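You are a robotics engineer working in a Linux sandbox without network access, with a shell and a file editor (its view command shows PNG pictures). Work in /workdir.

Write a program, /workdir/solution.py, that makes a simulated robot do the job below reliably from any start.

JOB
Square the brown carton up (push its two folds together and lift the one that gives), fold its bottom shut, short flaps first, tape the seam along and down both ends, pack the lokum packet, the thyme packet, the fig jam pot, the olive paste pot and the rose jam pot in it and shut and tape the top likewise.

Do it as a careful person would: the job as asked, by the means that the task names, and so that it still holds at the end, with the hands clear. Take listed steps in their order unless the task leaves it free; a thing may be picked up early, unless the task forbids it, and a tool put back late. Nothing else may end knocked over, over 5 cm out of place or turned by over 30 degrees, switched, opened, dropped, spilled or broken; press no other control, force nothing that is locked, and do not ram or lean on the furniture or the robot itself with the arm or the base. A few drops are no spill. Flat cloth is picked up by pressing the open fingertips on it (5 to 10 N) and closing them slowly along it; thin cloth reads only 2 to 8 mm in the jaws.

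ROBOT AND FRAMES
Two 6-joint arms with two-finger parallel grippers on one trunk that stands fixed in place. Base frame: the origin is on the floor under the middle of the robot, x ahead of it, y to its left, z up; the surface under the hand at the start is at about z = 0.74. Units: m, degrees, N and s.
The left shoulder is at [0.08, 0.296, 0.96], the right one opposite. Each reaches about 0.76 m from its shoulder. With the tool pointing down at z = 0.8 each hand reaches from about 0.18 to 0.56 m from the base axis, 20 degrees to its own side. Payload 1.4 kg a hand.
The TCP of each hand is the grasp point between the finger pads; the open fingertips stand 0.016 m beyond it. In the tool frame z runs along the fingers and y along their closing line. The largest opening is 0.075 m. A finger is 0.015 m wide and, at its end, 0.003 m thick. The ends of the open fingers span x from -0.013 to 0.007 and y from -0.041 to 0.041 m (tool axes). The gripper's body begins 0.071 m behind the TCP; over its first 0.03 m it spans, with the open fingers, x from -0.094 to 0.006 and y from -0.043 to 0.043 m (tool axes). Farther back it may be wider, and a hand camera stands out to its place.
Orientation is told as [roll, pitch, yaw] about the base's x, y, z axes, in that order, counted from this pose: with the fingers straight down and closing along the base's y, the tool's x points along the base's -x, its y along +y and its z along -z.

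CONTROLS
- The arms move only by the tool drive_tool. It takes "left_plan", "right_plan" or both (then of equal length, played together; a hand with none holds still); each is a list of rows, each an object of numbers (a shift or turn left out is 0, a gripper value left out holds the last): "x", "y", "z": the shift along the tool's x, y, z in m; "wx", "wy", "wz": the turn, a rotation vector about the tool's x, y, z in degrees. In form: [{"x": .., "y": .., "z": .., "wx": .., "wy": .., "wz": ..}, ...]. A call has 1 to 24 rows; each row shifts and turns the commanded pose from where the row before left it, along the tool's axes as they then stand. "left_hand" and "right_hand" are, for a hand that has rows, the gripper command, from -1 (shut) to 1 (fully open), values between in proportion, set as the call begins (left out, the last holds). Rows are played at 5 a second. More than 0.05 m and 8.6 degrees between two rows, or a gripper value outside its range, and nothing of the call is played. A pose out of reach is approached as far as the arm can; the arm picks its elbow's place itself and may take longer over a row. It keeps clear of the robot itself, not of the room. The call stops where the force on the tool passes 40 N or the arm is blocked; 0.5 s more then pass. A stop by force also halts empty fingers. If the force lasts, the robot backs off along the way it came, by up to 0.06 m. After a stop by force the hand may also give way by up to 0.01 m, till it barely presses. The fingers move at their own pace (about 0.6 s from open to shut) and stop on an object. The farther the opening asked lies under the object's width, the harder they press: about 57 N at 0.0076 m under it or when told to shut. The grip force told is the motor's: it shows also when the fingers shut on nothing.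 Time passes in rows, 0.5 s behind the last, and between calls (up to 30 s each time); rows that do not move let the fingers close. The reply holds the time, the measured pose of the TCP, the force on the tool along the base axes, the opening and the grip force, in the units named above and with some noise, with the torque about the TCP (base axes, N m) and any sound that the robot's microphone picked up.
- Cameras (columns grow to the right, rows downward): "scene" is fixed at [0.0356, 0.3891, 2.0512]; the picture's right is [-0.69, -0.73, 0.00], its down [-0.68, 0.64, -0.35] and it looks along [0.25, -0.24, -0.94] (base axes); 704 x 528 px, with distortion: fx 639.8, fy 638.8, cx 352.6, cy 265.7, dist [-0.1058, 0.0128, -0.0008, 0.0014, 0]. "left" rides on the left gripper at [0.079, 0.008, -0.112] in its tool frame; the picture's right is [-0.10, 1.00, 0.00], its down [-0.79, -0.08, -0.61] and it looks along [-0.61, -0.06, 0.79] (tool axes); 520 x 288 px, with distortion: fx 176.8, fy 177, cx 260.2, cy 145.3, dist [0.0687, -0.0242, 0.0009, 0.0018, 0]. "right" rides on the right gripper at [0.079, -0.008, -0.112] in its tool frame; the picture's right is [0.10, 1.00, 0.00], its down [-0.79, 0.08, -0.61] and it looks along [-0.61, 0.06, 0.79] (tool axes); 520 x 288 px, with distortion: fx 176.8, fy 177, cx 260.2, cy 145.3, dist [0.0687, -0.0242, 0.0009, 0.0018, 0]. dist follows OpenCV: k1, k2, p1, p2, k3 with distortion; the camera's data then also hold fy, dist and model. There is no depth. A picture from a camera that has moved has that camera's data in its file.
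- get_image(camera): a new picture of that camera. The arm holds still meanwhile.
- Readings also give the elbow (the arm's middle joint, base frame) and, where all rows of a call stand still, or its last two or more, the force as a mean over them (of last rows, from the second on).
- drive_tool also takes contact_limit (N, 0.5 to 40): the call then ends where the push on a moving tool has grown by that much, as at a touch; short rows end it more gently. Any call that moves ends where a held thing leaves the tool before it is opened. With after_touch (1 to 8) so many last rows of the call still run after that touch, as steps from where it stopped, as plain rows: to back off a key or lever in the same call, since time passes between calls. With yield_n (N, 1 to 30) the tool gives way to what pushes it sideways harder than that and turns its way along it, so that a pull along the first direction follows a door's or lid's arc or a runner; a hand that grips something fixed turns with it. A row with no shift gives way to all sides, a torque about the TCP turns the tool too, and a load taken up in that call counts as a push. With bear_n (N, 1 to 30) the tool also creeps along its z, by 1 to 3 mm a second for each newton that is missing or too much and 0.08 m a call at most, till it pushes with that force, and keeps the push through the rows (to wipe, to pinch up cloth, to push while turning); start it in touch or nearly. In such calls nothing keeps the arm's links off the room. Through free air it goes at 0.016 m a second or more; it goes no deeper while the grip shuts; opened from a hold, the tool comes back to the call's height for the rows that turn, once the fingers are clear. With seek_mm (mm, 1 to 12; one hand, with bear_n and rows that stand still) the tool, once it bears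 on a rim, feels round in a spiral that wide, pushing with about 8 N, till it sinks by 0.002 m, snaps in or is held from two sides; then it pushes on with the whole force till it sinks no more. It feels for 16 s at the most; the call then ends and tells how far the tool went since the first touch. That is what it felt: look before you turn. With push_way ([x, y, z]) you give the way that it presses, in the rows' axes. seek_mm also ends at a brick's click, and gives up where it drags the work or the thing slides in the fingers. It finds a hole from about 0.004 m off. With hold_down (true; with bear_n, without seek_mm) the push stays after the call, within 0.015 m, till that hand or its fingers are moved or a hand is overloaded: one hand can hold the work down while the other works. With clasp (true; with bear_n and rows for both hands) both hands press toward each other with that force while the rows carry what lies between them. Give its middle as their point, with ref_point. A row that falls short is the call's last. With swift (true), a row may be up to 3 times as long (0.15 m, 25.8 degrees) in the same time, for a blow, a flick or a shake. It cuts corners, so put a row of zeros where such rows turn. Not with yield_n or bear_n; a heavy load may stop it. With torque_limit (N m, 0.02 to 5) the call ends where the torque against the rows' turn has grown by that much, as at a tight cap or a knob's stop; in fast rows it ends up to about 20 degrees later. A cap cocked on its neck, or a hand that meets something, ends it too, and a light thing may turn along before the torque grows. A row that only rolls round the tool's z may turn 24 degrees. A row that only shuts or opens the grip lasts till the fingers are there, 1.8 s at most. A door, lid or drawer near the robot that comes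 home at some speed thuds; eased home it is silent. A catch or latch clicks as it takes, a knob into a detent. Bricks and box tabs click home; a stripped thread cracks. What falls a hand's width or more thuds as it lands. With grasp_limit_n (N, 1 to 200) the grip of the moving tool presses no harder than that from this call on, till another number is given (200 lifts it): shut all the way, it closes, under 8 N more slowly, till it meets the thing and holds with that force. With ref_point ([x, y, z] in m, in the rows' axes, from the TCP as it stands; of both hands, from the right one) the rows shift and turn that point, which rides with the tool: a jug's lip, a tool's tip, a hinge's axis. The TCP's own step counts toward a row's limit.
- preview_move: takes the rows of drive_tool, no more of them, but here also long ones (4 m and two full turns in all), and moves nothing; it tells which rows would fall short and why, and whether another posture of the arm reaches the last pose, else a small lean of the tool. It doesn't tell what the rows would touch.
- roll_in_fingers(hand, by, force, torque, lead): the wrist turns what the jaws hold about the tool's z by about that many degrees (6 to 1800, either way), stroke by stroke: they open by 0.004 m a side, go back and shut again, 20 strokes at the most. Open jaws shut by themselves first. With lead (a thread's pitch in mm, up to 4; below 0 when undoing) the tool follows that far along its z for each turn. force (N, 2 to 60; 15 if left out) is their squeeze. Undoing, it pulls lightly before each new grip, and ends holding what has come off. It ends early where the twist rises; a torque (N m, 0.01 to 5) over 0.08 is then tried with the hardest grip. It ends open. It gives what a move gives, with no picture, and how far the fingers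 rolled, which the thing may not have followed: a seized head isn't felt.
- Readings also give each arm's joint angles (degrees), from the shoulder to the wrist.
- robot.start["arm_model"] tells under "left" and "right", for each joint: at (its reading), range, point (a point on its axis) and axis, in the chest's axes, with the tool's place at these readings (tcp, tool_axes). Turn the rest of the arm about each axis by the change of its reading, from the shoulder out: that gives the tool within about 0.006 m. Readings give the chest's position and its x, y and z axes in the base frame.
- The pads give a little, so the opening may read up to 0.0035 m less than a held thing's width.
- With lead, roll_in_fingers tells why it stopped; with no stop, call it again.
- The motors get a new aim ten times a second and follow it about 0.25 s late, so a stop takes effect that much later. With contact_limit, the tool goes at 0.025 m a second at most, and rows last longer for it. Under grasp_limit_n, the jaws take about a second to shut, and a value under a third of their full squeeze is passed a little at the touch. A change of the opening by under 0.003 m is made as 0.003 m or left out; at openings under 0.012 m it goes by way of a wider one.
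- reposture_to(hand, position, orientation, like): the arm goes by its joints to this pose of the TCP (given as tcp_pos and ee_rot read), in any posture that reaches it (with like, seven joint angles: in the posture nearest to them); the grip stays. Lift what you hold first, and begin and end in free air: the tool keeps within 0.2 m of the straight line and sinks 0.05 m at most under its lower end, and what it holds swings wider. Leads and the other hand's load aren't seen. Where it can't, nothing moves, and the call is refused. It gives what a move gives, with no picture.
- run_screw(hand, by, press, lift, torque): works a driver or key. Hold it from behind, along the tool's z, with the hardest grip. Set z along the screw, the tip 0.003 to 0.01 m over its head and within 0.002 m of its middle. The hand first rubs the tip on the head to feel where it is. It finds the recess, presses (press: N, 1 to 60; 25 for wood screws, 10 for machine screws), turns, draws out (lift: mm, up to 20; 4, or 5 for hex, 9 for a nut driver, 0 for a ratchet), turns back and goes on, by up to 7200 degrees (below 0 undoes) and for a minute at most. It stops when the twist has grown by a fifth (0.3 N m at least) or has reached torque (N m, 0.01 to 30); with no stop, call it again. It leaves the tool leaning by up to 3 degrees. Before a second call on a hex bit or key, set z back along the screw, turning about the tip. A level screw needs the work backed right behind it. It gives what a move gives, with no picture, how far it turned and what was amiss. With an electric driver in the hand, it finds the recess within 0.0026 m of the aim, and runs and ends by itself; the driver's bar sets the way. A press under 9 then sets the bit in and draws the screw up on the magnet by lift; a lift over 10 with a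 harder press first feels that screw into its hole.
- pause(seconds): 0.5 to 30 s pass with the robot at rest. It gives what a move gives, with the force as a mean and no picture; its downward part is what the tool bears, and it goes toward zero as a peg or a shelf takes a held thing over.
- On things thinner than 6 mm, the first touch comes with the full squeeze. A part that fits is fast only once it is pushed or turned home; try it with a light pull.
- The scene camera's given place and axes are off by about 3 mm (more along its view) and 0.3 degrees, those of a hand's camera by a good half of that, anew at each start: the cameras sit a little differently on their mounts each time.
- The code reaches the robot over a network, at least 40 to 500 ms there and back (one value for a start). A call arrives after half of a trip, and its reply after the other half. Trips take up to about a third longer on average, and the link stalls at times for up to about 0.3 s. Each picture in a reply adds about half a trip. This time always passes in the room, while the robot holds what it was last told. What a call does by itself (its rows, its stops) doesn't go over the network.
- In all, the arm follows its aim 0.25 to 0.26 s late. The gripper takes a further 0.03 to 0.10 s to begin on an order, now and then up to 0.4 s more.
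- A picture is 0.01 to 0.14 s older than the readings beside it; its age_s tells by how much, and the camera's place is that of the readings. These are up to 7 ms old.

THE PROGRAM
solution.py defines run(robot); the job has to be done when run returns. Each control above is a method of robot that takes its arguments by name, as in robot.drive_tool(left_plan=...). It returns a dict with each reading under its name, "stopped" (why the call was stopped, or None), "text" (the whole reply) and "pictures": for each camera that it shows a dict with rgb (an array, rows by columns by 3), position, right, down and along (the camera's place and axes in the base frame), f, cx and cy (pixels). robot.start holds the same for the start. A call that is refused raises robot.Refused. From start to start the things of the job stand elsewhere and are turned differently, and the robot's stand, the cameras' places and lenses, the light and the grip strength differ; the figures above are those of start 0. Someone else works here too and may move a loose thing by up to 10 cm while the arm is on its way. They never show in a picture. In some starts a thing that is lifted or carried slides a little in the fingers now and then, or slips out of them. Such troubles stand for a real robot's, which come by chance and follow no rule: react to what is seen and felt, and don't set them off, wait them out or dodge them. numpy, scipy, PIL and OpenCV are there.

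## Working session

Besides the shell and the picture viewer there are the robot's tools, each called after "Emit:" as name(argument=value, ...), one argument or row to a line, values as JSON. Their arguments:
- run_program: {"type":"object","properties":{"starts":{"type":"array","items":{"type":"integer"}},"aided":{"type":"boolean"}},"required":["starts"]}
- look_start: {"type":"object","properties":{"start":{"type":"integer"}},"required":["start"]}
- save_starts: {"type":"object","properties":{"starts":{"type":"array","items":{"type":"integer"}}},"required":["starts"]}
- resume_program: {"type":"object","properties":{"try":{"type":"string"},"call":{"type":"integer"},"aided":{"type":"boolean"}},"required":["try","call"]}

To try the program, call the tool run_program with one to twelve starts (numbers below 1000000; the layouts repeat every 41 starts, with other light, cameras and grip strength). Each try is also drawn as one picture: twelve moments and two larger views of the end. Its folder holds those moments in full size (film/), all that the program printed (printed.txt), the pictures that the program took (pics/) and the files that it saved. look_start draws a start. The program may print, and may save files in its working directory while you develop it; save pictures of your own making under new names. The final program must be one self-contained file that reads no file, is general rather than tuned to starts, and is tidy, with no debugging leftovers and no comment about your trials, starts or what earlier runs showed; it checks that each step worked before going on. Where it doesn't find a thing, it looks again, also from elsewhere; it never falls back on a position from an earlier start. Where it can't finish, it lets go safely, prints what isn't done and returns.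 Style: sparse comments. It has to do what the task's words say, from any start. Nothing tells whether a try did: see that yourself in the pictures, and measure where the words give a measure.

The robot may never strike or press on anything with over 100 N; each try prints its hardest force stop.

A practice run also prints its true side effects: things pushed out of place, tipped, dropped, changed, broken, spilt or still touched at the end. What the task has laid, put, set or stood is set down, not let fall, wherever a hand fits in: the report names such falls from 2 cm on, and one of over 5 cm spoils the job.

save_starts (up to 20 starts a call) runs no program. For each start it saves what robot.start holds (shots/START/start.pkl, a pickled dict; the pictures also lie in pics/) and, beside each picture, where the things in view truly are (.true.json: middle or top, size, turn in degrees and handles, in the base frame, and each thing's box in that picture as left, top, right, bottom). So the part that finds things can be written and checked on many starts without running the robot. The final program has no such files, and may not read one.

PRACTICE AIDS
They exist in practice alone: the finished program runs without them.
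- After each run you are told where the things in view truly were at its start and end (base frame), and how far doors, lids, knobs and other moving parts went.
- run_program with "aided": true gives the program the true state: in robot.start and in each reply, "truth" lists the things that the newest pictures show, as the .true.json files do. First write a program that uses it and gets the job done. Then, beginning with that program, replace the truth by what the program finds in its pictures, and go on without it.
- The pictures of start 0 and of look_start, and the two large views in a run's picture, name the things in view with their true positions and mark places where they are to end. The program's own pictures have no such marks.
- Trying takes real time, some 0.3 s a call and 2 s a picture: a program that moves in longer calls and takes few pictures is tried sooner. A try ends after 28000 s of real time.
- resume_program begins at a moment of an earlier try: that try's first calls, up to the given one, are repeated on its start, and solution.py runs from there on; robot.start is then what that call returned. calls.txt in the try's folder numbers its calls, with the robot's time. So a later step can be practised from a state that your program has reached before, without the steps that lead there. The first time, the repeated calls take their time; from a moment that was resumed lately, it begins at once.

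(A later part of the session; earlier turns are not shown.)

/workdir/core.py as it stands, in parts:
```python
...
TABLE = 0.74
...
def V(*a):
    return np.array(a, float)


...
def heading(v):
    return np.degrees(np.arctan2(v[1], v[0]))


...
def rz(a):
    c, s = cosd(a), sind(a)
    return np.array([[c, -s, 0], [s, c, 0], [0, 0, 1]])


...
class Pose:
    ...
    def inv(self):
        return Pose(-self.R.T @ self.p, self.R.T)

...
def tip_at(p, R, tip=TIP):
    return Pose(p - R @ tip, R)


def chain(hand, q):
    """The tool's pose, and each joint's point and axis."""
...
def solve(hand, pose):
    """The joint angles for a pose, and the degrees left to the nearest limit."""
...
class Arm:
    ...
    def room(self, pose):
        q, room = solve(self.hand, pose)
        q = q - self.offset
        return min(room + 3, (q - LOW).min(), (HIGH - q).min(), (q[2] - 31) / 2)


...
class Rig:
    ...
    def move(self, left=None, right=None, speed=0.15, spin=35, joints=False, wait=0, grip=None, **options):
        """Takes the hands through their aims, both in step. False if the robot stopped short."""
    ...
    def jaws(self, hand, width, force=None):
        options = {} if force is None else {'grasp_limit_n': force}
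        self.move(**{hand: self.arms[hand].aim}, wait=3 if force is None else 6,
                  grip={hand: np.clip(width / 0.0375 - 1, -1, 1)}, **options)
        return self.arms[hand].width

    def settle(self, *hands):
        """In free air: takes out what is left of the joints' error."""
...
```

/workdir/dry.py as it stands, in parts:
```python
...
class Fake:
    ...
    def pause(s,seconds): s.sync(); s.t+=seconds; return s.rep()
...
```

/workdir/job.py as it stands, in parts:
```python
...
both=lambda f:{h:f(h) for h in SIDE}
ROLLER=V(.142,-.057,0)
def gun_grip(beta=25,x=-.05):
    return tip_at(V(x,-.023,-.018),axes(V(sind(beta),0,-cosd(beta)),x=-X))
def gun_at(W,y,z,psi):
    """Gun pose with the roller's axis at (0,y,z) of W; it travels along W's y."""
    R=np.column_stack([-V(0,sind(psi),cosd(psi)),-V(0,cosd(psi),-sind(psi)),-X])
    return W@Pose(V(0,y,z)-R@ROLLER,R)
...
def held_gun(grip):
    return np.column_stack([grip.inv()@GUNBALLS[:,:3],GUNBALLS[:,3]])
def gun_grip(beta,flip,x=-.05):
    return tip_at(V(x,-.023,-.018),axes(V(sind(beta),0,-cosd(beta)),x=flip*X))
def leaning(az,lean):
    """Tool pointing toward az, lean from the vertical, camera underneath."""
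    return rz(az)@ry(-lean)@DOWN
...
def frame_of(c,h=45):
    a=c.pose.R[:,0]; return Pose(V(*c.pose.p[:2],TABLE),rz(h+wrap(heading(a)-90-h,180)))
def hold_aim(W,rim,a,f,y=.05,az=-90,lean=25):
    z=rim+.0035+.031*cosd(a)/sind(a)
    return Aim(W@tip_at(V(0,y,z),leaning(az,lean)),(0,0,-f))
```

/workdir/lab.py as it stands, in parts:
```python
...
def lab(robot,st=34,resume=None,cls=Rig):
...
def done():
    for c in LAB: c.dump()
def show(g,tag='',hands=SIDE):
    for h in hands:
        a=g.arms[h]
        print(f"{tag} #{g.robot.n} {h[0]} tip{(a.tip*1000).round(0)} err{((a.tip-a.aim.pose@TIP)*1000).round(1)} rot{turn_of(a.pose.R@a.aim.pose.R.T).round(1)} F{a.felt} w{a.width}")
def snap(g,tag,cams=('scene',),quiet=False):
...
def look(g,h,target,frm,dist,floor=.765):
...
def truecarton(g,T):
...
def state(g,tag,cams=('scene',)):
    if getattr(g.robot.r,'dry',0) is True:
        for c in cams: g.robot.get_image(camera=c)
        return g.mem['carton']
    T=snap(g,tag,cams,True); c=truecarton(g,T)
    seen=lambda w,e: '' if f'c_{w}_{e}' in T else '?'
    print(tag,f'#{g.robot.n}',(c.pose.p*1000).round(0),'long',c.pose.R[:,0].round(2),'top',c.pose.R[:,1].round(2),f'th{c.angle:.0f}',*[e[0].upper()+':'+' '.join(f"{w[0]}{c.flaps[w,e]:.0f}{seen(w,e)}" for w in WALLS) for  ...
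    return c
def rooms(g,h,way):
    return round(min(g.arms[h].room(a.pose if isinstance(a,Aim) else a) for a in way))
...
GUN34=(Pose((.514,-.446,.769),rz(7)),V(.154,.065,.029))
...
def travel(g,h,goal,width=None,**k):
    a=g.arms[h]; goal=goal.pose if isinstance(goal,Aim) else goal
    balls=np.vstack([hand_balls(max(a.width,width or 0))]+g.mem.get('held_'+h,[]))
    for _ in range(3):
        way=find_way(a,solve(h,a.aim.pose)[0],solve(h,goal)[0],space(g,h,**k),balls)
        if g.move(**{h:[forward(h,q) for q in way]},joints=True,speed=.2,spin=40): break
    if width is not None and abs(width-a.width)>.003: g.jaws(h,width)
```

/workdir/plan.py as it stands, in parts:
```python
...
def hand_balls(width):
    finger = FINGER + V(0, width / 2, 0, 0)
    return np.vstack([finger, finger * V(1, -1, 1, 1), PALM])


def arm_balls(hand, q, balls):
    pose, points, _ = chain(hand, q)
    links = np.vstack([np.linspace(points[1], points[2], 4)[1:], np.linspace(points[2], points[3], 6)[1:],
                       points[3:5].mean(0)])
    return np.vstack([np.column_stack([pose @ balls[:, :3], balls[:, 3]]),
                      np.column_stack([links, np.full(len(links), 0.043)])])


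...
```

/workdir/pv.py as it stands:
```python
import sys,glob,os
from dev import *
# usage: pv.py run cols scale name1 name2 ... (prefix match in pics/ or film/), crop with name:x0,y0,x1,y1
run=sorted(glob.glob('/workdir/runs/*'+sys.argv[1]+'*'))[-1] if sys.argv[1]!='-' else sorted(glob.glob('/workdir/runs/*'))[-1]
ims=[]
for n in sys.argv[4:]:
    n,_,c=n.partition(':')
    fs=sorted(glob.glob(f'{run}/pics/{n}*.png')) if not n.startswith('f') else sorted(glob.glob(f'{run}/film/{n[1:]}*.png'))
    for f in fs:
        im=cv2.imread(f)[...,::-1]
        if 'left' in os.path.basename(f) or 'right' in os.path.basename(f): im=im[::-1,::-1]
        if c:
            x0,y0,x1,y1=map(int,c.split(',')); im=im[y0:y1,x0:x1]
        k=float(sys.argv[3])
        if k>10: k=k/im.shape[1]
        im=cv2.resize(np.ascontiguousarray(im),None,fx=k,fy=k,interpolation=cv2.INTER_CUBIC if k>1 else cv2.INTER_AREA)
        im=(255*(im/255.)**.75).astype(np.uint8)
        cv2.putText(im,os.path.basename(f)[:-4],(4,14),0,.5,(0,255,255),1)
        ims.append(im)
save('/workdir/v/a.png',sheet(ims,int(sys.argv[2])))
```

```bash
cd /workdir
cat >> job.py <<'E'
def hinge(W,wall,rim):
    """y along the crease, z up, x inward."""
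    az,half,drop={'front':(0,.07,0),'back':(180,.07,0),'right':(90,.1,.004),'left':(-90,.1,.004)}[wall]
    return W@Pose(R=rz(az))@Pose((-half,0,rim-drop))
class Push:
    def __init__(s,H,R,r=.06,way=1,along=lambda a:0,off=.008): s.H,s.R,s.r,s.way,s.along,s.off=H,R,r,way,along,off
    def aim(s,a,f=0,out=0):
        F=s.H@Pose(R=ry(a)); R=s.R(a) if callable(s.R) else s.R
        return Aim(tip_at(F@V(-s.way*(s.off+out),s.along(a),s.r),R),s.way*f*F.R[:,0])
    def angle(s,arm):
        p=s.H.inv()@arm.tip
        return np.degrees(np.arctan2(p[0],p[2])+s.way*np.arcsin(min(1,s.off/np.hypot(p[0],p[2]))))
def sweep(g,pushes,a0,a1,f0,fmax,step=12):
    way=np.sign(a1-a0); f={h:f0 for h in pushes}; got=a0
    for k in range(int(abs(a1-a0)/step*2)+4):
        a=got+way*min(step,way*(a1-got))
        g.move(**{h:p.aim(a,f[h]*min(1,(k+1)/3)) for h,p in pushes.items()},speed=.07)
        now={h:p.angle(g.arms[h]) for h,p in pushes.items()}
        for h in f: f[h]=np.clip(f[h]+.2*way*(a-now[h]),0,fmax) if k>1 else f[h]
        got=np.mean(list(now.values())); print(f'   {a:.0f}:',*[f'{now[h]:.0f}/{f[h]:.1f}' for h in f],end='')
        if way*(a1-got)<4: break
    print(); return f
E
cat > solution.py <<'E'
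import sys
sys.path.insert(0,'/workdir')
from job import *
def run(robot):
    g=lab(robot,resume=('035',166)); dry=getattr(robot,'dry',0) is True; c=g.mem['carton']
    W=frame_of(c); al=lambda a:-np.interp(a,(40,80),(0,.02))
    P=dict(left=Push(hinge(W,'back',.173),W.R@leaning(-110,50),along=al),right=Push(hinge(W,'front',.173),W.R@leaning(10,45),along=al))
    g.move(**both(lambda h:P[h].aim(-8)),speed=.06)
    f=sweep(g,P,-8,50,8,14); c=state(g,'l')
    f=sweep(g,P,50,90,24,9) if 0 else None
    g.move(**both(lambda h:[P[h].aim(a,8) for a in (65,80,90)]),speed=.06); c=state(g,'l')
    if not dry and min(c.flaps['front','bottom'],c.flaps['back','bottom'])<80: return done()
    for T in (0,30,90):
        g.move(**both(lambda h:[P[h].aim(a,8) for a in (75,90)]),speed=.06,wait=1)
        for _ in range(T//30): g.robot.pause(seconds=30)
        g.move(**both(lambda h:[P[h].aim(a) for a in (75,50,35)]),speed=.08,wait=2); c=state(g,f'r{T}')
    g.move(**both(lambda h:P[h].aim(35,0,out=.03).pose+V(0,.05*SIDE[h],.02)))
    done()
E
python dry.py | grep -v '^ #' 
```

```text
   4: 22/8.0 17/8.0   32: 63/8.0 43/8.0
dry time 139.9
```

Emit:
resume_program(
  try="035_start34",
  call=166,
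  aided=true,
)

```text
start 34: the program ran to its end; ended at 251 s after 9 calls; force stops 0; side effects: w carton is still touched; w carton left bottom is still touched; w carton back bottom is still touched; picture: runs/037_start34/film.png
truly, at the start (base frame, m): brown carton middle [0.444, -0.048, 0.742], turned -100.0 degrees; lokum packet middle [0.545, 0.395, 0.759], turned -77.0 degrees; brown carton inside top [0.4, -0.04, 0.813], turned -100.0 degrees; thyme packet middle [0.571, 0.278, 0.761], turned -77.0 degrees; fig jam pot middle [0.614, 0.441, 0.765], turned -77.0 degrees; olive paste pot middle [0.632, 0.363, 0.765], turned -77.0 degrees; rose jam pot middle [0.649, 0.285, 0.765], turned -77.0 degrees; brown carton left bottom flap middle [0.368, -0.004, 0.748], turned to 0.0 degrees (shut 90.0, open 0.0); brown carton front bottom flap middle [0.359, -0.033, 0.742], turned to 0.0 degrees (shut 90.0, open 0.0); brown carton back bottom flap middle [0.334, -0.171, 0.751], turned to 0.0 degrees (shut 90.0, open 0.0); brown carton left wall middle [0.449, -0.019, 0.748], turned to 2.0 degrees (shut 90.0, open 0.0); brown carton back wall middle [0.419, -0.186, 0.751], turned to 178.0 degrees (shut 90.0, open 0.0); brown carton left top flap middle [0.53, -0.033, 0.748], turned to 0.0 degrees (shut 90.0, open 0.0); brown carton front top flap middle [0.529, -0.063, 0.742], turned to 0.0 degrees (shut 90.0, open 0.0); brown carton back top flap middle [0.504, -0.201, 0.751], turned to 0.0 degrees (shut 90.0, open 0.0)
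truly, at the end (base frame, m): brown carton middle [0.396, -0.11, 0.861], turned -34.0 degrees; lokum packet middle [0.545, 0.395, 0.759], turned -77.0 degrees; brown carton inside top [0.437, -0.051, 0.906], turned -34.0 degrees; thyme packet middle [0.571, 0.278, 0.761], turned -77.0 degrees; fig jam pot middle [0.614, 0.441, 0.765], turned -77.0 degrees; olive paste pot middle [0.632, 0.363, 0.765], turned -77.0 degrees; rose jam pot middle [0.649, 0.285, 0.765], turned -77.0 degrees; brown carton left bottom flap middle [0.382, -0.016, 0.898], turned to 106.7 degrees (shut 90.0, open 0.0); brown carton front bottom flap middle [0.398, -0.108, 0.947], turned to 4.7 degrees (shut 90.0, open 0.0); brown carton back bottom flap middle [0.462, -0.025, 0.913], turned to 88.9 degrees (shut 90.0, open 0.0); brown carton left wall middle [0.355, 0.005, 0.861], turned to 87.2 degrees (shut 90.0, open 0.0); brown carton right bottom flap middle [0.495, -0.089, 0.908], turned to 89.8 degrees (shut 90.0, open 0.0); brown carton back wall middle [0.482, 0.005, 0.861], turned to 92.8 degrees (shut 90.0, open 0.0); brown carton left top flap middle [0.355, 0.005, 0.779], turned to -0.1 degrees (shut 90.0, open 0.0); brown carton right wall middle [0.524, -0.11, 0.861], turned to 87.2 degrees (shut 90.0, open 0.0); brown carton front top flap middle [0.393, -0.115, 0.775], turned to -10.2 degrees (shut 90.0, open 0.0)
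truly, parts that move: brown carton left bottom flap turns from 90 (shut) to 0 (open) degrees: 0 at the start, 0 to 106.7 on the way, 106.7 at the end; brown carton front bottom flap turns from 90 (shut) to 0 (open) degrees: 0 at the start, -5.7 to 18.5 on the way, 4.7 at the end; brown carton back bottom flap turns from 90 (shut) to 0 (open) degrees: 0 at the start, -1.4 to 88.9 on the way, 88.9 at the end; brown carton left wall turns from 90 (shut) to 0 (open) degrees: 2 at the start, 2 to 87.2 on the way, 87.2 at the end; brown carton back wall turns from 90 (shut) to 0 (open) degrees: 178 at the start, 92.8 to 178 on the way, 92.8 at the end; brown carton left top flap turns from 90 (shut) to 0 (open) degrees: 0 at the start, -0.1 to 0 on the way, -0.1 at the end; brown carton front top flap turns from 90 (shut) to 0 (open) degrees: 0 at the start, -10.2 to 0.7 on the way, -10.2 at the end; brown carton back top flap turns from 90 (shut) to 0 (open) degrees: 0 at the start, 0 to 3.1 on the way, 2.5 at the end
   4: 10/8.0 5/8.0   20: 21/8.0 17/8.0   31: 30/8.2 26/9.0   40: 42/7.8 38/9.4   50: 55/6.8 96/0.2
l #173 [421. -83. 861.] long [ 0.75 -0.66 -0.  ] top [-0.  0. -1.] th87 B:f8 r103 b58 l103 T:f-0 r-0? b2 l-0 
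l #175 [439. -53. 861.] long [ 0.83 -0.56 -0.  ] top [ 0.  0. -1.] th87 B:f5 r90 b89 l107 T:f-10 r-0? b2? l-0
```

```bash
cd /workdir
cat >> job.py <<'E'
def lack(arm):
    """The force that the hand still lacks to be at its aim."""
    pose,points,spins=chain(arm.hand,arm.q+arm.offset); at=arm.aim.at
    J=np.cross(spins,pose@at-points)
    return np.linalg.solve(J.T@(J/STIFFNESS[:,None])+3e-4*np.eye(3),arm.aim.pose@at-pose@at)
def sweep(g,pushes,angles,force,fmax,gain=.8):
    extra={h:np.zeros(3) for h in pushes}
    for a in angles:
        aims={}
        for h,p in pushes.items():
            aim=aims[h]=p.aim(a,force(a)); aim.force=aim.force+p.H.R@ry(a)@extra[h]
            aim.force*=min(1,fmax/(np.linalg.norm(aim.force)+1e-9))
        g.move(**aims,speed=.07)
        for h,p in pushes.items():
            arm=g.arms[h]; F=p.H.R@ry(a); f=F.T@(arm.aim.force+gain*lack(arm)); extra[h]=f-V(p.way*force(a),0,0)
            print(f' {a}{h[0]} e{(F.T@(arm.tip-arm.aim.pose@TIP)*1000).round(0)} f{f.round(0)}',end='')
        print()
E
cat > solution.py <<'E'
import sys
sys.path.insert(0,'/workdir')
from job import *
def run(robot):
    g=lab(robot,resume=('035',166)); dry=getattr(robot,'dry',0) is True; c=g.mem['carton']
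    W=frame_of(c); al=lambda a:-np.interp(a,(40,80),(0,.02))
    P=dict(left=Push(hinge(W,'back',.173),W.R@leaning(-110,50),along=al),right=Push(hinge(W,'front',.173),W.R@leaning(10,35),along=al))
    g.move(**both(lambda h:P[h].aim(-10)),speed=.06)
    sweep(g,P,[-4,4,12,20,30,40,52,64,76,88],lambda a:np.interp(a,(-5,20),(0,8)),16); c=state(g,'l')
    if not dry and min(c.flaps['front','bottom'],c.flaps['back','bottom'])<80: return done()
    for T in (0,30,90):
        g.move(**both(lambda h:[P[h].aim(a,8) for a in (75,90)]),speed=.06,wait=1)
        for _ in range(T//30): g.robot.pause(seconds=30)
        g.move(**both(lambda h:[P[h].aim(a) for a in (75,50,35)]),speed=.08,wait=2); c=state(g,f'r{T}')
    g.move(**both(lambda h:P[h].aim(35,0,out=.03).pose+V(0,.05*SIDE[h],.02)))
    done()
E
python dry.py | grep -v '^ #' | tail -2
```

```text
 88l e[ 6. -0. -2.] f[-0. -0. -0.] 88r e[-1.  0.  5.] f[-4.  0. -2.]
dry time 146.0
```

Emit:
resume_program(
  try="035_start34",
  call=166,
  aided=true,
)

```text
start 34: the program ran to its end; ended at 390 s after 26 calls; force stops 0; side effects: none; picture: runs/038_start34/film.png
truly, at the start (base frame, m): brown carton middle [0.444, -0.048, 0.742], turned -100.0 degrees; lokum packet middle [0.545, 0.395, 0.759], turned -77.0 degrees; brown carton inside top [0.4, -0.04, 0.813], turned -100.0 degrees; thyme packet middle [0.571, 0.278, 0.761], turned -77.0 degrees; fig jam pot middle [0.614, 0.441, 0.765], turned -77.0 degrees; olive paste pot middle [0.632, 0.363, 0.765], turned -77.0 degrees; rose jam pot middle [0.649, 0.285, 0.765], turned -77.0 degrees; brown carton left bottom flap middle [0.368, -0.004, 0.748], turned to 0.0 degrees (shut 90.0, open 0.0); brown carton front bottom flap middle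 [0.359, -0.033, 0.742], turned to 0.0 degrees (shut 90.0, open 0.0); brown carton back bottom flap middle [0.334, -0.171, 0.751], turned to 0.0 degrees (shut 90.0, open 0.0); brown carton left wall middle [0.449, -0.019, 0.748], turned to 2.0 degrees (shut 90.0, open 0.0); brown carton back wall middle [0.419, -0.186, 0.751], turned to 178.0 degrees (shut 90.0, open 0.0); brown carton left top flap middle [0.53, -0.033, 0.748], turned to 0.0 degrees (shut 90.0, open 0.0); brown carton front top flap middle [0.529, -0.063, 0.742], turned to 0.0 degrees (shut 90.0, open 0.0); brown carton back top flap middle [0.504, -0.201, 0.751], turned to 0.0 degrees (shut 90.0, open 0.0)
truly, at the end (base frame, m): brown carton middle [0.387, -0.149, 0.861], turned -31.0 degrees; lokum packet middle [0.545, 0.395, 0.759], turned -77.0 degrees; brown carton inside top [0.424, -0.087, 0.906], turned -31.0 degrees; thyme packet middle [0.571, 0.278, 0.761], turned -77.0 degrees; fig jam pot middle [0.614, 0.441, 0.765], turned -77.0 degrees; olive paste pot middle [0.632, 0.363, 0.765], turned -77.0 degrees; rose jam pot middle [0.649, 0.285, 0.765], turned -77.0 degrees; brown carton back bottom flap middle [0.453, -0.054, 0.933], turned to 53.3 degrees (shut 90.0, open 0.0); brown carton front bottom flap middle [0.402, -0.124, 0.933], turned to 53.3 degrees (shut 90.0, open 0.0); brown carton left bottom flap middle [0.37, -0.056, 0.907], turned to 92.5 degrees (shut 90.0, open 0.0); brown carton back wall middle [0.468, -0.03, 0.861], turned to 92.8 degrees (shut 90.0, open 0.0); brown carton right bottom flap middle [0.485, -0.122, 0.908], turned to 89.8 degrees (shut 90.0, open 0.0); brown carton left wall middle [0.341, -0.036, 0.861], turned to 87.2 degrees (shut 90.0, open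 0.0); brown carton right wall middle [0.514, -0.142, 0.861], turned to 87.2 degrees (shut 90.0, open 0.0); brown carton back top flap middle [0.467, -0.03, 0.775], turned to 1.0 degrees (shut 90.0, open 0.0); brown carton front top flap middle [0.387, -0.149, 0.775], turned to -0.6 degrees (shut 90.0, open 0.0)
truly, parts that move: brown carton left bottom flap turns from 90 (shut) to 0 (open) degrees: 0 at the start, 0 to 104.4 on the way, 92.5 at the end; brown carton front bottom flap turns from 90 (shut) to 0 (open) degrees: 0 at the start, -5.7 to 90.5 on the way, 53.3 at the end; brown carton back bottom flap turns from 90 (shut) to 0 (open) degrees: 0 at the start, -1.4 to 90.5 on the way, 53.3 at the end; brown carton left wall turns from 90 (shut) to 0 (open) degrees: 2 at the start, 2 to 92.5 on the way, 87.2 at the end; brown carton back wall turns from 90 (shut) to 0 (open) degrees: 178 at the start, 87.5 to 178 on the way, 92.8 at the end; brown carton left top flap turns from 90 (shut) to 0 (open) degrees: 0 at the start, -0.1 to 0 on the way, -0.1 at the end; brown carton front top flap turns from 90 (shut) to 0 (open) degrees: 0 at the start, -2.5 to 2.8 on the way, -0.6 at the end; brown carton back top flap turns from 90 (shut) to 0 (open) degrees: 0 at the start, -0.5 to 3.9 on the way, 1 at the end
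 -4l e[ 1. -0. -3.] f[ 0. -0.  1.] -4r e[-0. -1. -0.] f[0. 0. 0.]
 4l e[ 3. -0. -3.] f[ 2. -1.  1.] 4r e[ 3. -1. -0.] f[2. 0. 1.]
 12l e[ 4. -2. -3.] f[ 4. -1.  1.] 12r e[ 4. -0.  1.] f[4. 0. 1.]
 20l e[ 5. -4. -2.] f[ 7. -1.  1.] 20r e[ 2. -0.  3.] f[6. 0. 1.]
 30l e[ 1. -4. -2.] f[7. 0. 1.] 30r e[ 1.  0. -0.] f[5. 0. 1.]
 40l e[ 2. -3. -2.] f[7. 1. 1.] 40r e[-0.  1. -1.] f[5. 0. 1.]
 52l e[-1.  3. -1.] f[7. 0. 2.] 52r e[ 1.  6. -3.] f[ 5. -1.  2.]
 64l e[-5.  6. -2.] f[ 6. -1.  2.] 64r e[-0. 10. -5.] f[ 5. -2.  2.]
 76l e[-2. -0. -5.] f[ 7. -1.  2.] 76r e[ 3. 10. -6.] f[ 5. -3.  2.]
 88l e[ 3. -6.  5.] f[7. 0. 2.] 88r e[-0.  1. -0.] f[ 5. -3.  2.]
l #178 [423. -94. 861.] long [ 0.74 -0.67  0.  ] top [ 0.  0. -1.] th92 B:f88 r91 b90 l93 T:f-1 r-0? b4 l-0 
r0 #181 [423. -96. 861.] long [ 0.77 -0.63  0.  ] top [-0. -0. -1.] th87 B:f48 r90 b49 l92 T:f0 r-0? b1 l-0? 
r30 #185 [426. -93. 861.] long [ 0.81 -0.59 -0.  ] top [ 0.  0. -1.] th87 B:f53 r90 b53 l92 T:f-0 r-0? b1 l-0 
r90 #191 [427. -89. 861.] long [ 0.85 -0.52 -0.  ] top [-0.  0. -1.] th87 B:f53 r90? b53 l92 T:f-1 r-0? b1 l-0
```

```bash
cd /workdir
cat > t.py <<'E'
from job import *
W=Pose((.427,-.089,TABLE),rz(59)); top=.1765; F=gun_grip(15,1,-.045); a=Arm('right'); l=Arm('left')
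path=[(-.135,top-.06,-15),(-.1155,top,-5),(-.1,top+.012,10),(-.06,top+.012,20),(0,top+.012,35),(.1,top+.012,55),(.1155,top,65),(.1155,top-.06,65),(.14,top-.06,30)]
def ap(L,P,wl):
    A=arm_balls('left',solve('left',L)[0],hand_balls(wl)); B=arm_balls('right',solve('right',P)[0],np.vstack([hand_balls(.022),held_gun(F)]))
    return round(1000*(np.linalg.norm(A[:,None,:3]-B[:,:3],axis=2)-A[:,None,3]-B[:,3]).min())
for h in (59,45,30):
  W=Pose((.427,-.089,TABLE),rz(h))
  Ps=[gun_at(W,*p)@F for p in path]; print(h,[round(a.room(P)) for P in Ps])
  L=hold_aim(W,.173,90,0,lean=40).pose; print(' first',round(l.room(L)),[ap(L,P,.075) for P in Ps])
  for az,lean in ((-135,35),(-160,30),(-180,25),(-120,45)):
    L=W@tip_at(V(.055,0,top),leaning(az,lean)); print(' ',az,lean,round(l.room(L)),[ap(L,P,0) for P in Ps])
E
python t.py
```

```text
59 [19, 23, 32, 41, 44, 33, 28, 22, 30]
 first 33 [182, 152, 118, 61, -22, -54, -41, -46, -39]
  -135 35 20 [136, 97, 62, 18, -15, 49, 72, 79, 41]
  -160 30 4 [135, 88, 47, 5, -20, 55, 70, 82, 58]
  -180 25 -11 [146, 102, 60, 8, -22, 34, 46, 69, 35]
  -120 45 31 [138, 108, 82, 32, -9, 36, 56, 60, 24]
45 [32, 32, 38, 43, 48, 40, 32, 32, 43]
 first 35 [182, 152, 118, 61, -22, -54, -41, -46, -39]
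  -135 35 11 [136, 97, 62, 18, -15, -2, -8, 28, 10]
  -160 30 -12 [149, 102, 64, 16, -24, 5, -3, -10, 8]
  -180 25 -26 [165, 119, 85, 29, -27, -1, -7, -15, -1]
  -120 45 25 [138, 108, 82, 32, -9, 17, 23, 56, 22]
30 [42, 40, 42, 44, 44, 29, 23, 23, 40]
 first 34 [182, 152, 118, 61, -22, -54, -41, -46, -39]
  -135 35 -9 [142, 101, 68, 21, -19, -45, -48, -46, -43]
  -160 30 -30 [169, 121, 88, 32, -24, -48, -52, -48, -51]
  -180 25 -41 [179, 136, 102, 38, -31, -53, -54, -52, -56]
  -120 45 16 [138, 108, 82, 32, -9, -28, -14, 12, -28]
```

```bash
cd /workdir; cat > solution.py <<'E'
import sys
sys.path.insert(0,'/workdir')
from job import *
import lab as L
def run(robot):
    g=lab(robot,resume=('038',192)); dry=getattr(robot,'dry',0) is True; c=g.mem['carton']; a=g.right
    W=frame_of(c); G1=Pose((.397,-.505,.769),rz(54)); F=gun_grip(15,1,-.045); L.GUN34=(G1,L.GUN34[1]); P=G1@F
    g.jaws('right',.06); travel(g,'right',P+.07*Z); g.settle('right'); g.move(right=P,speed=.08); print('w',g.jaws('right',0),rooms(g,'right',[P]))
    a.load=(4.5,F.inv()@V(.02,-.005,0)); g.mem['held_right']=[held_gun(F)]
    g.move(right=P+.1*Z,speed=.08,wait=1); show(g,'',['right']); print(lack(a).round(1),(a.wanted-a.q).round(1))
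    def gun(tag,cams):
        if dry: return
        T=snap(g,tag,cams,True); t=T.get('red_tape_gun'); print(tag,[k for k in T if 'tape' in k],t,'model',(a.pose@F.inv()).p.round(3))
    gun('g0',['scene','right'])
    show_pose=gun_at(Pose((.40,-.33,TABLE),rz(20)),0,.12,0)@F
    travel(g,'right',show_pose,gun=False); show(g,'',['right']); print(lack(a).round(1),(a.wanted-a.q).round(1))
    s,Q=look(g,'left',(.40,-.33,.89),V(-.3,1,.5),.17,floor=.96); print('look',s)
    gun('g1',['scene','right'])
    H=lambda an,f:hold_aim(W,.173,an,f,y=.05,lean=35)
    travel(g,'left',H(50,0).pose+.03*Z,.075,gun=False); g.move(left=[H(55,2),H(70,8),H(88,14)],speed=.06,wait=1); show(g,'',['left']); c=state(g,'h',['scene','left'])
    done()
E
python dry.py | grep -v '^ #'
```

```text
w 0.0 30
[-0.2 -0.8 -5.6] [-0.   1.7  0.8 -1.5  4.3  0.3]
[-1.6 -1.2 -4. ] [-0.5  1.7  0.7  5.5  1.5  0.9]
look -212.63580923436703
dry time 29.200000000000003
```

Emit:
resume_program(
  try="038_start34",
  call=192,
  aided=true,
)

```text
start 34: the program ran to its end; ended at 420 s after 18 calls; force stops 0; side effects: w carton back bottom is still touched; w carton front bottom is still touched; w gun is still touched; picture: runs/039_start34/film.png
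truly, at the start (base frame, m): brown carton middle [0.444, -0.048, 0.742], turned -100.0 degrees; lokum packet middle [0.545, 0.395, 0.759], turned -77.0 degrees; brown carton inside top [0.4, -0.04, 0.813], turned -100.0 degrees; thyme packet middle [0.571, 0.278, 0.761], turned -77.0 degrees; fig jam pot middle [0.614, 0.441, 0.765], turned -77.0 degrees; olive paste pot middle [0.632, 0.363, 0.765], turned -77.0 degrees; rose jam pot middle [0.649, 0.285, 0.765], turned -77.0 degrees; brown carton left bottom flap middle [0.368, -0.004, 0.748], turned to 0.0 degrees (shut 90.0, open 0.0); brown carton front bottom flap middle [0.359, -0.033, 0.742], turned to 0.0 degrees (shut 90.0, open 0.0); brown carton back bottom flap middle [0.334, -0.171, 0.751], turned to 0.0 degrees (shut 90.0, open 0.0); brown carton left wall middle [0.449, -0.019, 0.748], turned to 2.0 degrees (shut 90.0, open 0.0); brown carton back wall middle [0.419, -0.186, 0.751], turned to 178.0 degrees (shut 90.0, open 0.0); brown carton left top flap middle [0.53, -0.033, 0.748], turned to 0.0 degrees (shut 90.0, open 0.0); brown carton front top flap middle [0.529, -0.063, 0.742], turned to 0.0 degrees (shut 90.0, open 0.0); brown carton back top flap middle [0.504, -0.201, 0.751], turned to 0.0 degrees (shut 90.0, open 0.0)
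truly, at the end (base frame, m): brown carton middle [0.387, -0.149, 0.861], turned -32.0 degrees; lokum packet middle [0.545, 0.395, 0.759], turned -77.0 degrees; brown carton inside top [0.425, -0.088, 0.906], turned -32.0 degrees; thyme packet middle [0.571, 0.278, 0.761], turned -77.0 degrees; fig jam pot middle [0.614, 0.441, 0.765], turned -77.0 degrees; olive paste pot middle [0.632, 0.363, 0.765], turned -77.0 degrees; rose jam pot middle [0.649, 0.285, 0.765], turned -77.0 degrees; brown carton left bottom flap middle [0.37, -0.056, 0.907], turned to 92.5 degrees (shut 90.0, open 0.0); red tape gun middle [0.415, -0.372, 1.006], turned 48.0 degrees; brown carton front bottom flap middle [0.406, -0.119, 0.912], turned to 90.3 degrees (shut 90.0, open 0.0); brown carton back bottom flap middle [0.449, -0.06, 0.912], turned to 90.3 degrees (shut 90.0, open 0.0); brown carton left wall middle [0.341, -0.036, 0.861], turned to 87.2 degrees (shut 90.0, open 0.0); brown carton back wall middle [0.468, -0.03, 0.861], turned to 92.8 degrees (shut 90.0, open 0.0); brown carton right bottom flap middle [0.485, -0.123, 0.908], turned to 90.0 degrees (shut 90.0, open 0.0); brown carton left top flap middle [0.341, -0.036, 0.779], turned to -0.1 degrees (shut 90.0, open 0.0); brown carton back top flap middle [0.468, -0.031, 0.775], turned to 0.9 degrees (shut 90.0, open 0.0)
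truly, parts that move: brown carton left bottom flap turns from 90 (shut) to 0 (open) degrees: 0 at the start, 0 to 104.4 on the way, 92.5 at the end; brown carton front bottom flap turns from 90 (shut) to 0 (open) degrees: 0 at the start, -5.7 to 90.5 on the way, 90.3 at the end; brown carton back bottom flap turns from 90 (shut) to 0 (open) degrees: 0 at the start, -1.4 to 90.5 on the way, 90.3 at the end; brown carton left wall turns from 90 (shut) to 0 (open) degrees: 2 at the start, 2 to 92.5 on the way, 87.2 at the end; brown carton back wall turns from 90 (shut) to 0 (open) degrees: 178 at the start, 87.5 to 178 on the way, 92.8 at the end; brown carton left top flap turns from 90 (shut) to 0 (open) degrees: 0 at the start, -0.1 to 0 on the way, -0.1 at the end; brown carton front top flap turns from 90 (shut) to 0 (open) degrees: 0 at the start, -2.5 to 2.8 on the way, -0.6 at the end; brown carton back top flap turns from 90 (shut) to 0 (open) degrees: 0 at the start, -0.5 to 3.4 on the way, 0.9 at the end
w 0.022 30
 #199 r tip[ 388. -554.  846.] err[-0.8  0.9 -4.8] rot[ 0.8  0.3 -0.7] F[ 0.8  0.8 -6.3] w0.022
[-0.3 -0.3  1.5] [ 0.1 -0.7 -0.2  0.1  0.3 -0.5]
g0 ['red_tape_gun'] {'name': 'red tape gun', 'centre': [0.4, -0.507, 0.864], 'size': [0.307, 0.125, 0.058], 'yaw': 54.0, 'tilt': 1, 'foot_top_z': [0.834, 0.894], 'handles': [[0.358, -0.593, 0.863]]} model [ 0.397 -0.504  0.865]
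 #203 r tip[ 429. -357. 1050.] err[ 0.1 -1.6  3.2] rot[ 0.2 -0.5 -0. ] F[ 4.3 -4.  -1.5] w0.022
[ 1.   0.4 -0.7] [ 0.5  0.   0.2  0.3  0.6 -0.3]
look -212.63580923436703
g1 ['red_tape_gun'] {'name': 'red tape gun', 'centre': [0.416, -0.373, 1.006], 'size': [0.307, 0.125, 0.058], 'yaw': 47.0, 'tilt': 92, 'foot_top_z': [0.851, 1.162], 'handles': [[0.407, -0.359, 1.1]]} model [ 0.42  -0.385  1.005]
 #208 l tip[380. -62. 916.] err[-4.8  0.8 -2.1] rot[ 0.6  1.2 -0.1] F[-1.3 -0.1 17.3] w0.0738
h #210 [428. -89. 861.] long [ 0.85 -0.52 -0.  ] top [-0.  0. -1.] th87 B:f90 r90 b90 l92 T:f-1? r-0? b1? l-0
```

```bash
cd /workdir
python pv.py 039 3 1.3 sh_scene sh_left sg1_right
```

```text
(no output)
```

View /workdir/v/a.png

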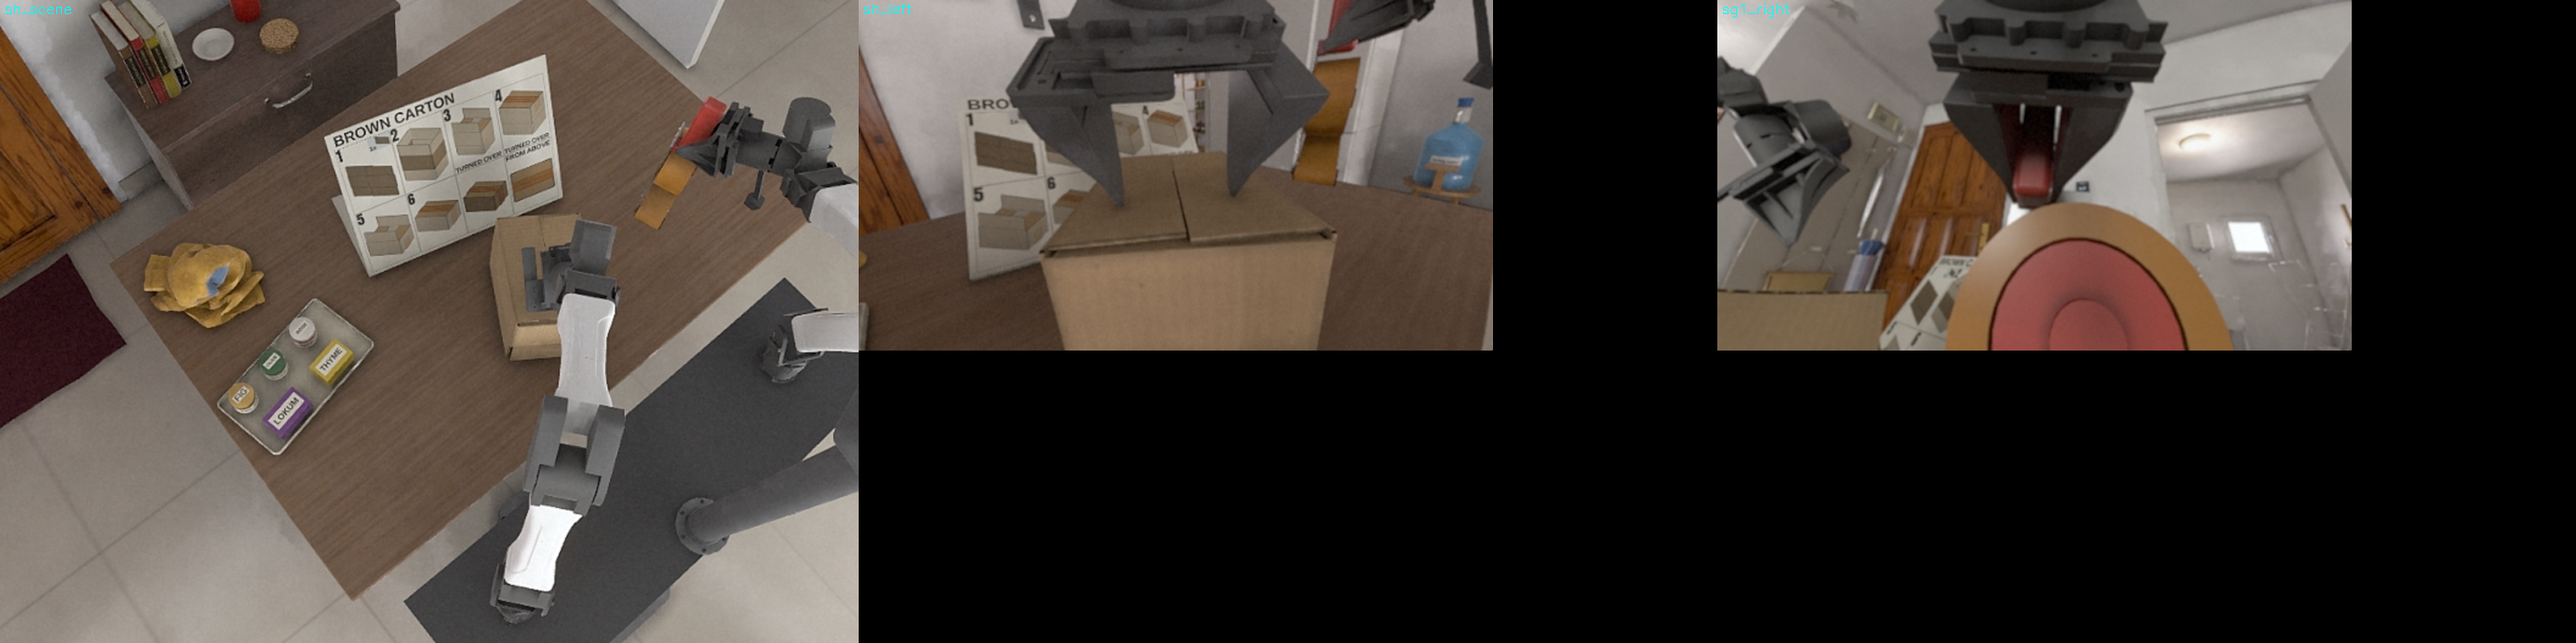

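```bash
cd /workdir; cat >> job.py <<'E'
def roll_aim(W,F,y,z,psi,fy=0,fz=0):
    return Aim(gun_at(W,y,z,psi)@F,W.R@V(0,fy,fz),F.inv()@ROLLER)
def gun_state(g,W,F,tag,cams=('scene',)):
    a=g.right; m=W.inv()@(a.pose@F.inv()); e=W.inv()@(a.aim.pose@F.inv()@ROLLER)
    s=f"{tag} #{g.robot.n} roller{(m@ROLLER*1000).round(0)} aim{(e*1000).round(0)} F{(W.R.T@a.felt).round(0)} L{(W.R.T@g.left.felt).round(0)}"
    if getattr(g.robot.r,'dry',0) is True: return
    T=snap(g,tag,cams,True); t=T.get('red_tape_gun'); d=None
    if t: d=W.inv()@t['centre']-m.p; s+=f" off{(d*1000).round(0)} dh{((W.inv()@t['handles'][0]-m@V(-.094,-.0166,0))*1000).round(0)}"
    try: c=truecarton(g,T); s+=f" box{(W.inv()@c.pose.p*1000).round(0)} h{heading(W.R.T@frame_of(c).R[:,0]):.0f} f{c.flaps['front','bottom']:.0f} b{c.flaps['back','bottom']:.0f}"
    except Exception as x: s+=' nobox'
    print(s,[(k,v) for k,v in T.items() if 'tape' in k and k!='red_tape_gun'] or '')
    return d
E
cat > solution.py <<'E'
import sys
sys.path.insert(0,'/workdir')
from job import *
def run(robot):
    g=lab(robot,resume=('039',210)); dry=getattr(robot,'dry',0) is True; c=g.mem['carton']; a=g.right
    W=frame_of(c); F=gun_grip(15,1,-.045); top=.1765
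    A=lambda *p:roll_aim(W,F,*p)
    travel(g,'right',A(-.145,top+.02,-5),gun=False); gun_state(g,W,F,'a',['scene','left'])
    g.move(right=A(-.14,top-.055,-10),speed=.08); gun_state(g,W,F,'b')
    g.move(right=[A(-.1155,top-.055,-10),A(-.1155,top-.055,-10,4)],speed=.04,wait=2); gun_state(g,W,F,'c')
    g.move(right=A(-.1155,top-.03,-8,4),speed=.03); gun_state(g,W,F,'d')
    g.move(right=A(-.1155,top-.004,-5,4),speed=.03); gun_state(g,W,F,'e',['scene','left'])
    g.move(right=[A(-.112,top+.008,0,2,-2),A(-.10,top+.012,5,0,-5)],speed=.03); gun_state(g,W,F,'f',['scene','left'])
    g.move(right=A(-.065,top+.012,15,0,-6),speed=.03); gun_state(g,W,F,'g',['scene','left'])
    done()
E
python dry.py | grep -v '^ #'
```

```text
dry time 15.700000000000003
```

Emit:
resume_program(
  try="039_start34",
  call=210,
  aided=true,
)

```text
start 34: the program ran to its end; ended at 436 s after 18 calls; force stops 0; side effects: w carton back bottom is still touched; w carton front bottom is still touched; w gun is still touched; picture: runs/040_start34/film.png
truly, at the start (base frame, m): brown carton middle [0.444, -0.048, 0.742], turned -100.0 degrees; lokum packet middle [0.545, 0.395, 0.759], turned -77.0 degrees; brown carton inside top [0.4, -0.04, 0.813], turned -100.0 degrees; thyme packet middle [0.571, 0.278, 0.761], turned -77.0 degrees; fig jam pot middle [0.614, 0.441, 0.765], turned -77.0 degrees; olive paste pot middle [0.632, 0.363, 0.765], turned -77.0 degrees; rose jam pot middle [0.649, 0.285, 0.765], turned -77.0 degrees; brown carton left bottom flap middle [0.368, -0.004, 0.748], turned to 0.0 degrees (shut 90.0, open 0.0); brown carton front bottom flap middle [0.359, -0.033, 0.742], turned to 0.0 degrees (shut 90.0, open 0.0); brown carton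 back bottom flap middle [0.334, -0.171, 0.751], turned to 0.0 degrees (shut 90.0, open 0.0); brown carton left wall middle [0.449, -0.019, 0.748], turned to 2.0 degrees (shut 90.0, open 0.0); brown carton back wall middle [0.419, -0.186, 0.751], turned to 178.0 degrees (shut 90.0, open 0.0); brown carton left top flap middle [0.53, -0.033, 0.748], turned to 0.0 degrees (shut 90.0, open 0.0); brown carton front top flap middle [0.529, -0.063, 0.742], turned to 0.0 degrees (shut 90.0, open 0.0); brown carton back top flap middle [0.504, -0.201, 0.751], turned to 0.0 degrees (shut 90.0, open 0.0)
truly, at the end (base frame, m): brown carton middle [0.387, -0.149, 0.861], turned -32.0 degrees; lokum packet middle [0.545, 0.395, 0.759], turned -77.0 degrees; brown carton inside top [0.425, -0.088, 0.906], turned -32.0 degrees; thyme packet middle [0.571, 0.278, 0.761], turned -77.0 degrees; fig jam pot middle [0.614, 0.441, 0.765], turned -77.0 degrees; olive paste pot middle [0.632, 0.363, 0.765], turned -77.0 degrees; rose jam pot middle [0.649, 0.285, 0.765], turned -77.0 degrees; brown carton left bottom flap middle [0.37, -0.056, 0.907], turned to 92.5 degrees (shut 90.0, open 0.0); red tape gun middle [0.486, -0.133, 1.075], turned -32.0 degrees; brown carton front bottom flap middle [0.406, -0.119, 0.912], turned to 90.3 degrees (shut 90.0, open 0.0); brown carton back bottom flap middle [0.449, -0.061, 0.912], turned to 90.3 degrees (shut 90.0, open 0.0); brown carton left wall middle [0.341, -0.036, 0.861], turned to 87.2 degrees (shut 90.0, open 0.0); brown carton back wall middle [0.468, -0.03, 0.861], turned to 92.8 degrees (shut 90.0, open 0.0); brown carton right bottom flap middle [0.485, -0.123, 0.908], turned to 90.0 degrees (shut 90.0, open 0.0); brown carton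 left top flap middle [0.341, -0.036, 0.779], turned to -0.1 degrees (shut 90.0, open 0.0); brown carton back top flap middle [0.468, -0.031, 0.775], turned to 0.8 degrees (shut 90.0, open 0.0)
truly, parts that move: brown carton left bottom flap turns from 90 (shut) to 0 (open) degrees: 0 at the start, 0 to 92.5 on the way, 92.5 at the end; brown carton front bottom flap turns from 90 (shut) to 0 (open) degrees: 0 at the start, 0 to 90.3 on the way, 90.3 at the end; brown carton back bottom flap turns from 90 (shut) to 0 (open) degrees: 0 at the start, 0 to 90.3 on the way, 90.3 at the end; brown carton left wall turns from 90 (shut) to 0 (open) degrees: 2 at the start, 2 to 87.2 on the way, 87.2 at the end; brown carton back wall turns from 90 (shut) to 0 (open) degrees: 178 at the start, 92.8 to 178 on the way, 92.8 at the end; brown carton left top flap turns from 90 (shut) to 0 (open) degrees: 0 at the start, -0.1 to 0 on the way, -0.1 at the end; brown carton front top flap turns from 90 (shut) to 0 (open) degrees: 0 at the start, 0 to 0 on the way, 0 at the end; brown carton back top flap turns from 90 (shut) to 0 (open) degrees: 0 at the start, 0 to 1 on the way, 0.8 at the end
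a #211 roller[   0. -142.  198.] aim[   0. -145.  196.] F[ -4.  11. -10.] L[-1.  1. 17.] off[ 1.  7. 12.] dh[-1.  7. 11.] box[  0.  -0. 121.] h-0 f90 b90 
b #214 roller[  -0. -138.  125.] aim[   0. -140.  122.] F[ 1. -1. -1.] L[-1. -0. 17.] off[ 2.  7. 13.] dh[ 0.  7. 12.] box[  0.  -0. 121.] h-0 f90 b90 
  TXT# 216 heard: rip
c #216 roller[   0. -113.  121.] aim[  -0. -115.  122.] F[  2. -11.  -3.] L[-1.  0. 18.] off[-0.  3. 13.] dh[-4.  4. 12.] box[  0.  -0. 121.] h-0 f90 b90 
  TXT# 218 heard: rip
d #218 roller[  -3. -113.  141.] aim[  -0. -115.  146.] F[-1. -2. -8.] L[ 0.  1. 18.] off[-2.  4. 12.] dh[-3.  4. 11.] box[  0.  -0. 121.] h-0 f90 b90 
  TXT# 220 heard: rip
e #220 roller[ -3. -65. 175.] aim[   0. -115.  173.] F[-0.  0. -5.] L[-1.  0. 16.] off[-0.  6. 11.] dh[-3.  5. 11.] box[ -0.  -0. 121.] h-0 f90 b90 
  TXT# 223 heard: rip
f #223 roller[ -8. -84. 176.] aim[  -0. -100.  189.] F[ 3. -7.  3.] L[ 0.  0. 17.] off[-1.  9.  9.] dh[-4.  9.  8.] box[ -0.  -0. 121.] h-0 f90 b90 
  TXT# 226 heard: rip, rip
g #226 roller[ -7. -62. 180.] aim[ -0. -65. 188.] F[ 2. -4.  3.] L[ 1.  0. 17.] off[-2. 10.  4.] dh[-5. 10.  4.] box[ -0.  -0. 121.] h-0 f90 b90
```

```bash
cd /workdir; python pv.py 040 4 2 sa_scene:370,100,620,300 sc_scene:370,100,620,300 sd_scene:370,100,620,300 sg_scene:370,100,620,300 sa_left:140,20,390,220 se_left:140,20,390,220 sf_left:140,20,390,220 sg_left:140,20,390,220; cat runs/040_start34/calls.txt | tail -18
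```

```text
211 422.2 s drive_tool
212 422.2 s get_image
213 422.4 s get_image
214 424.2 s drive_tool
215 424.3 s get_image
216 426.5 s drive_tool
217 426.6 s get_image
218 428.2 s drive_tool
219 428.3 s get_image
220 430.1 s drive_tool
221 430.2 s get_image
222 430.3 s get_image
223 432.9 s drive_tool
224 433.0 s get_image
225 433.1 s get_image
226 436.1 s drive_tool
227 436.2 s get_image
228 436.3 s get_image
```

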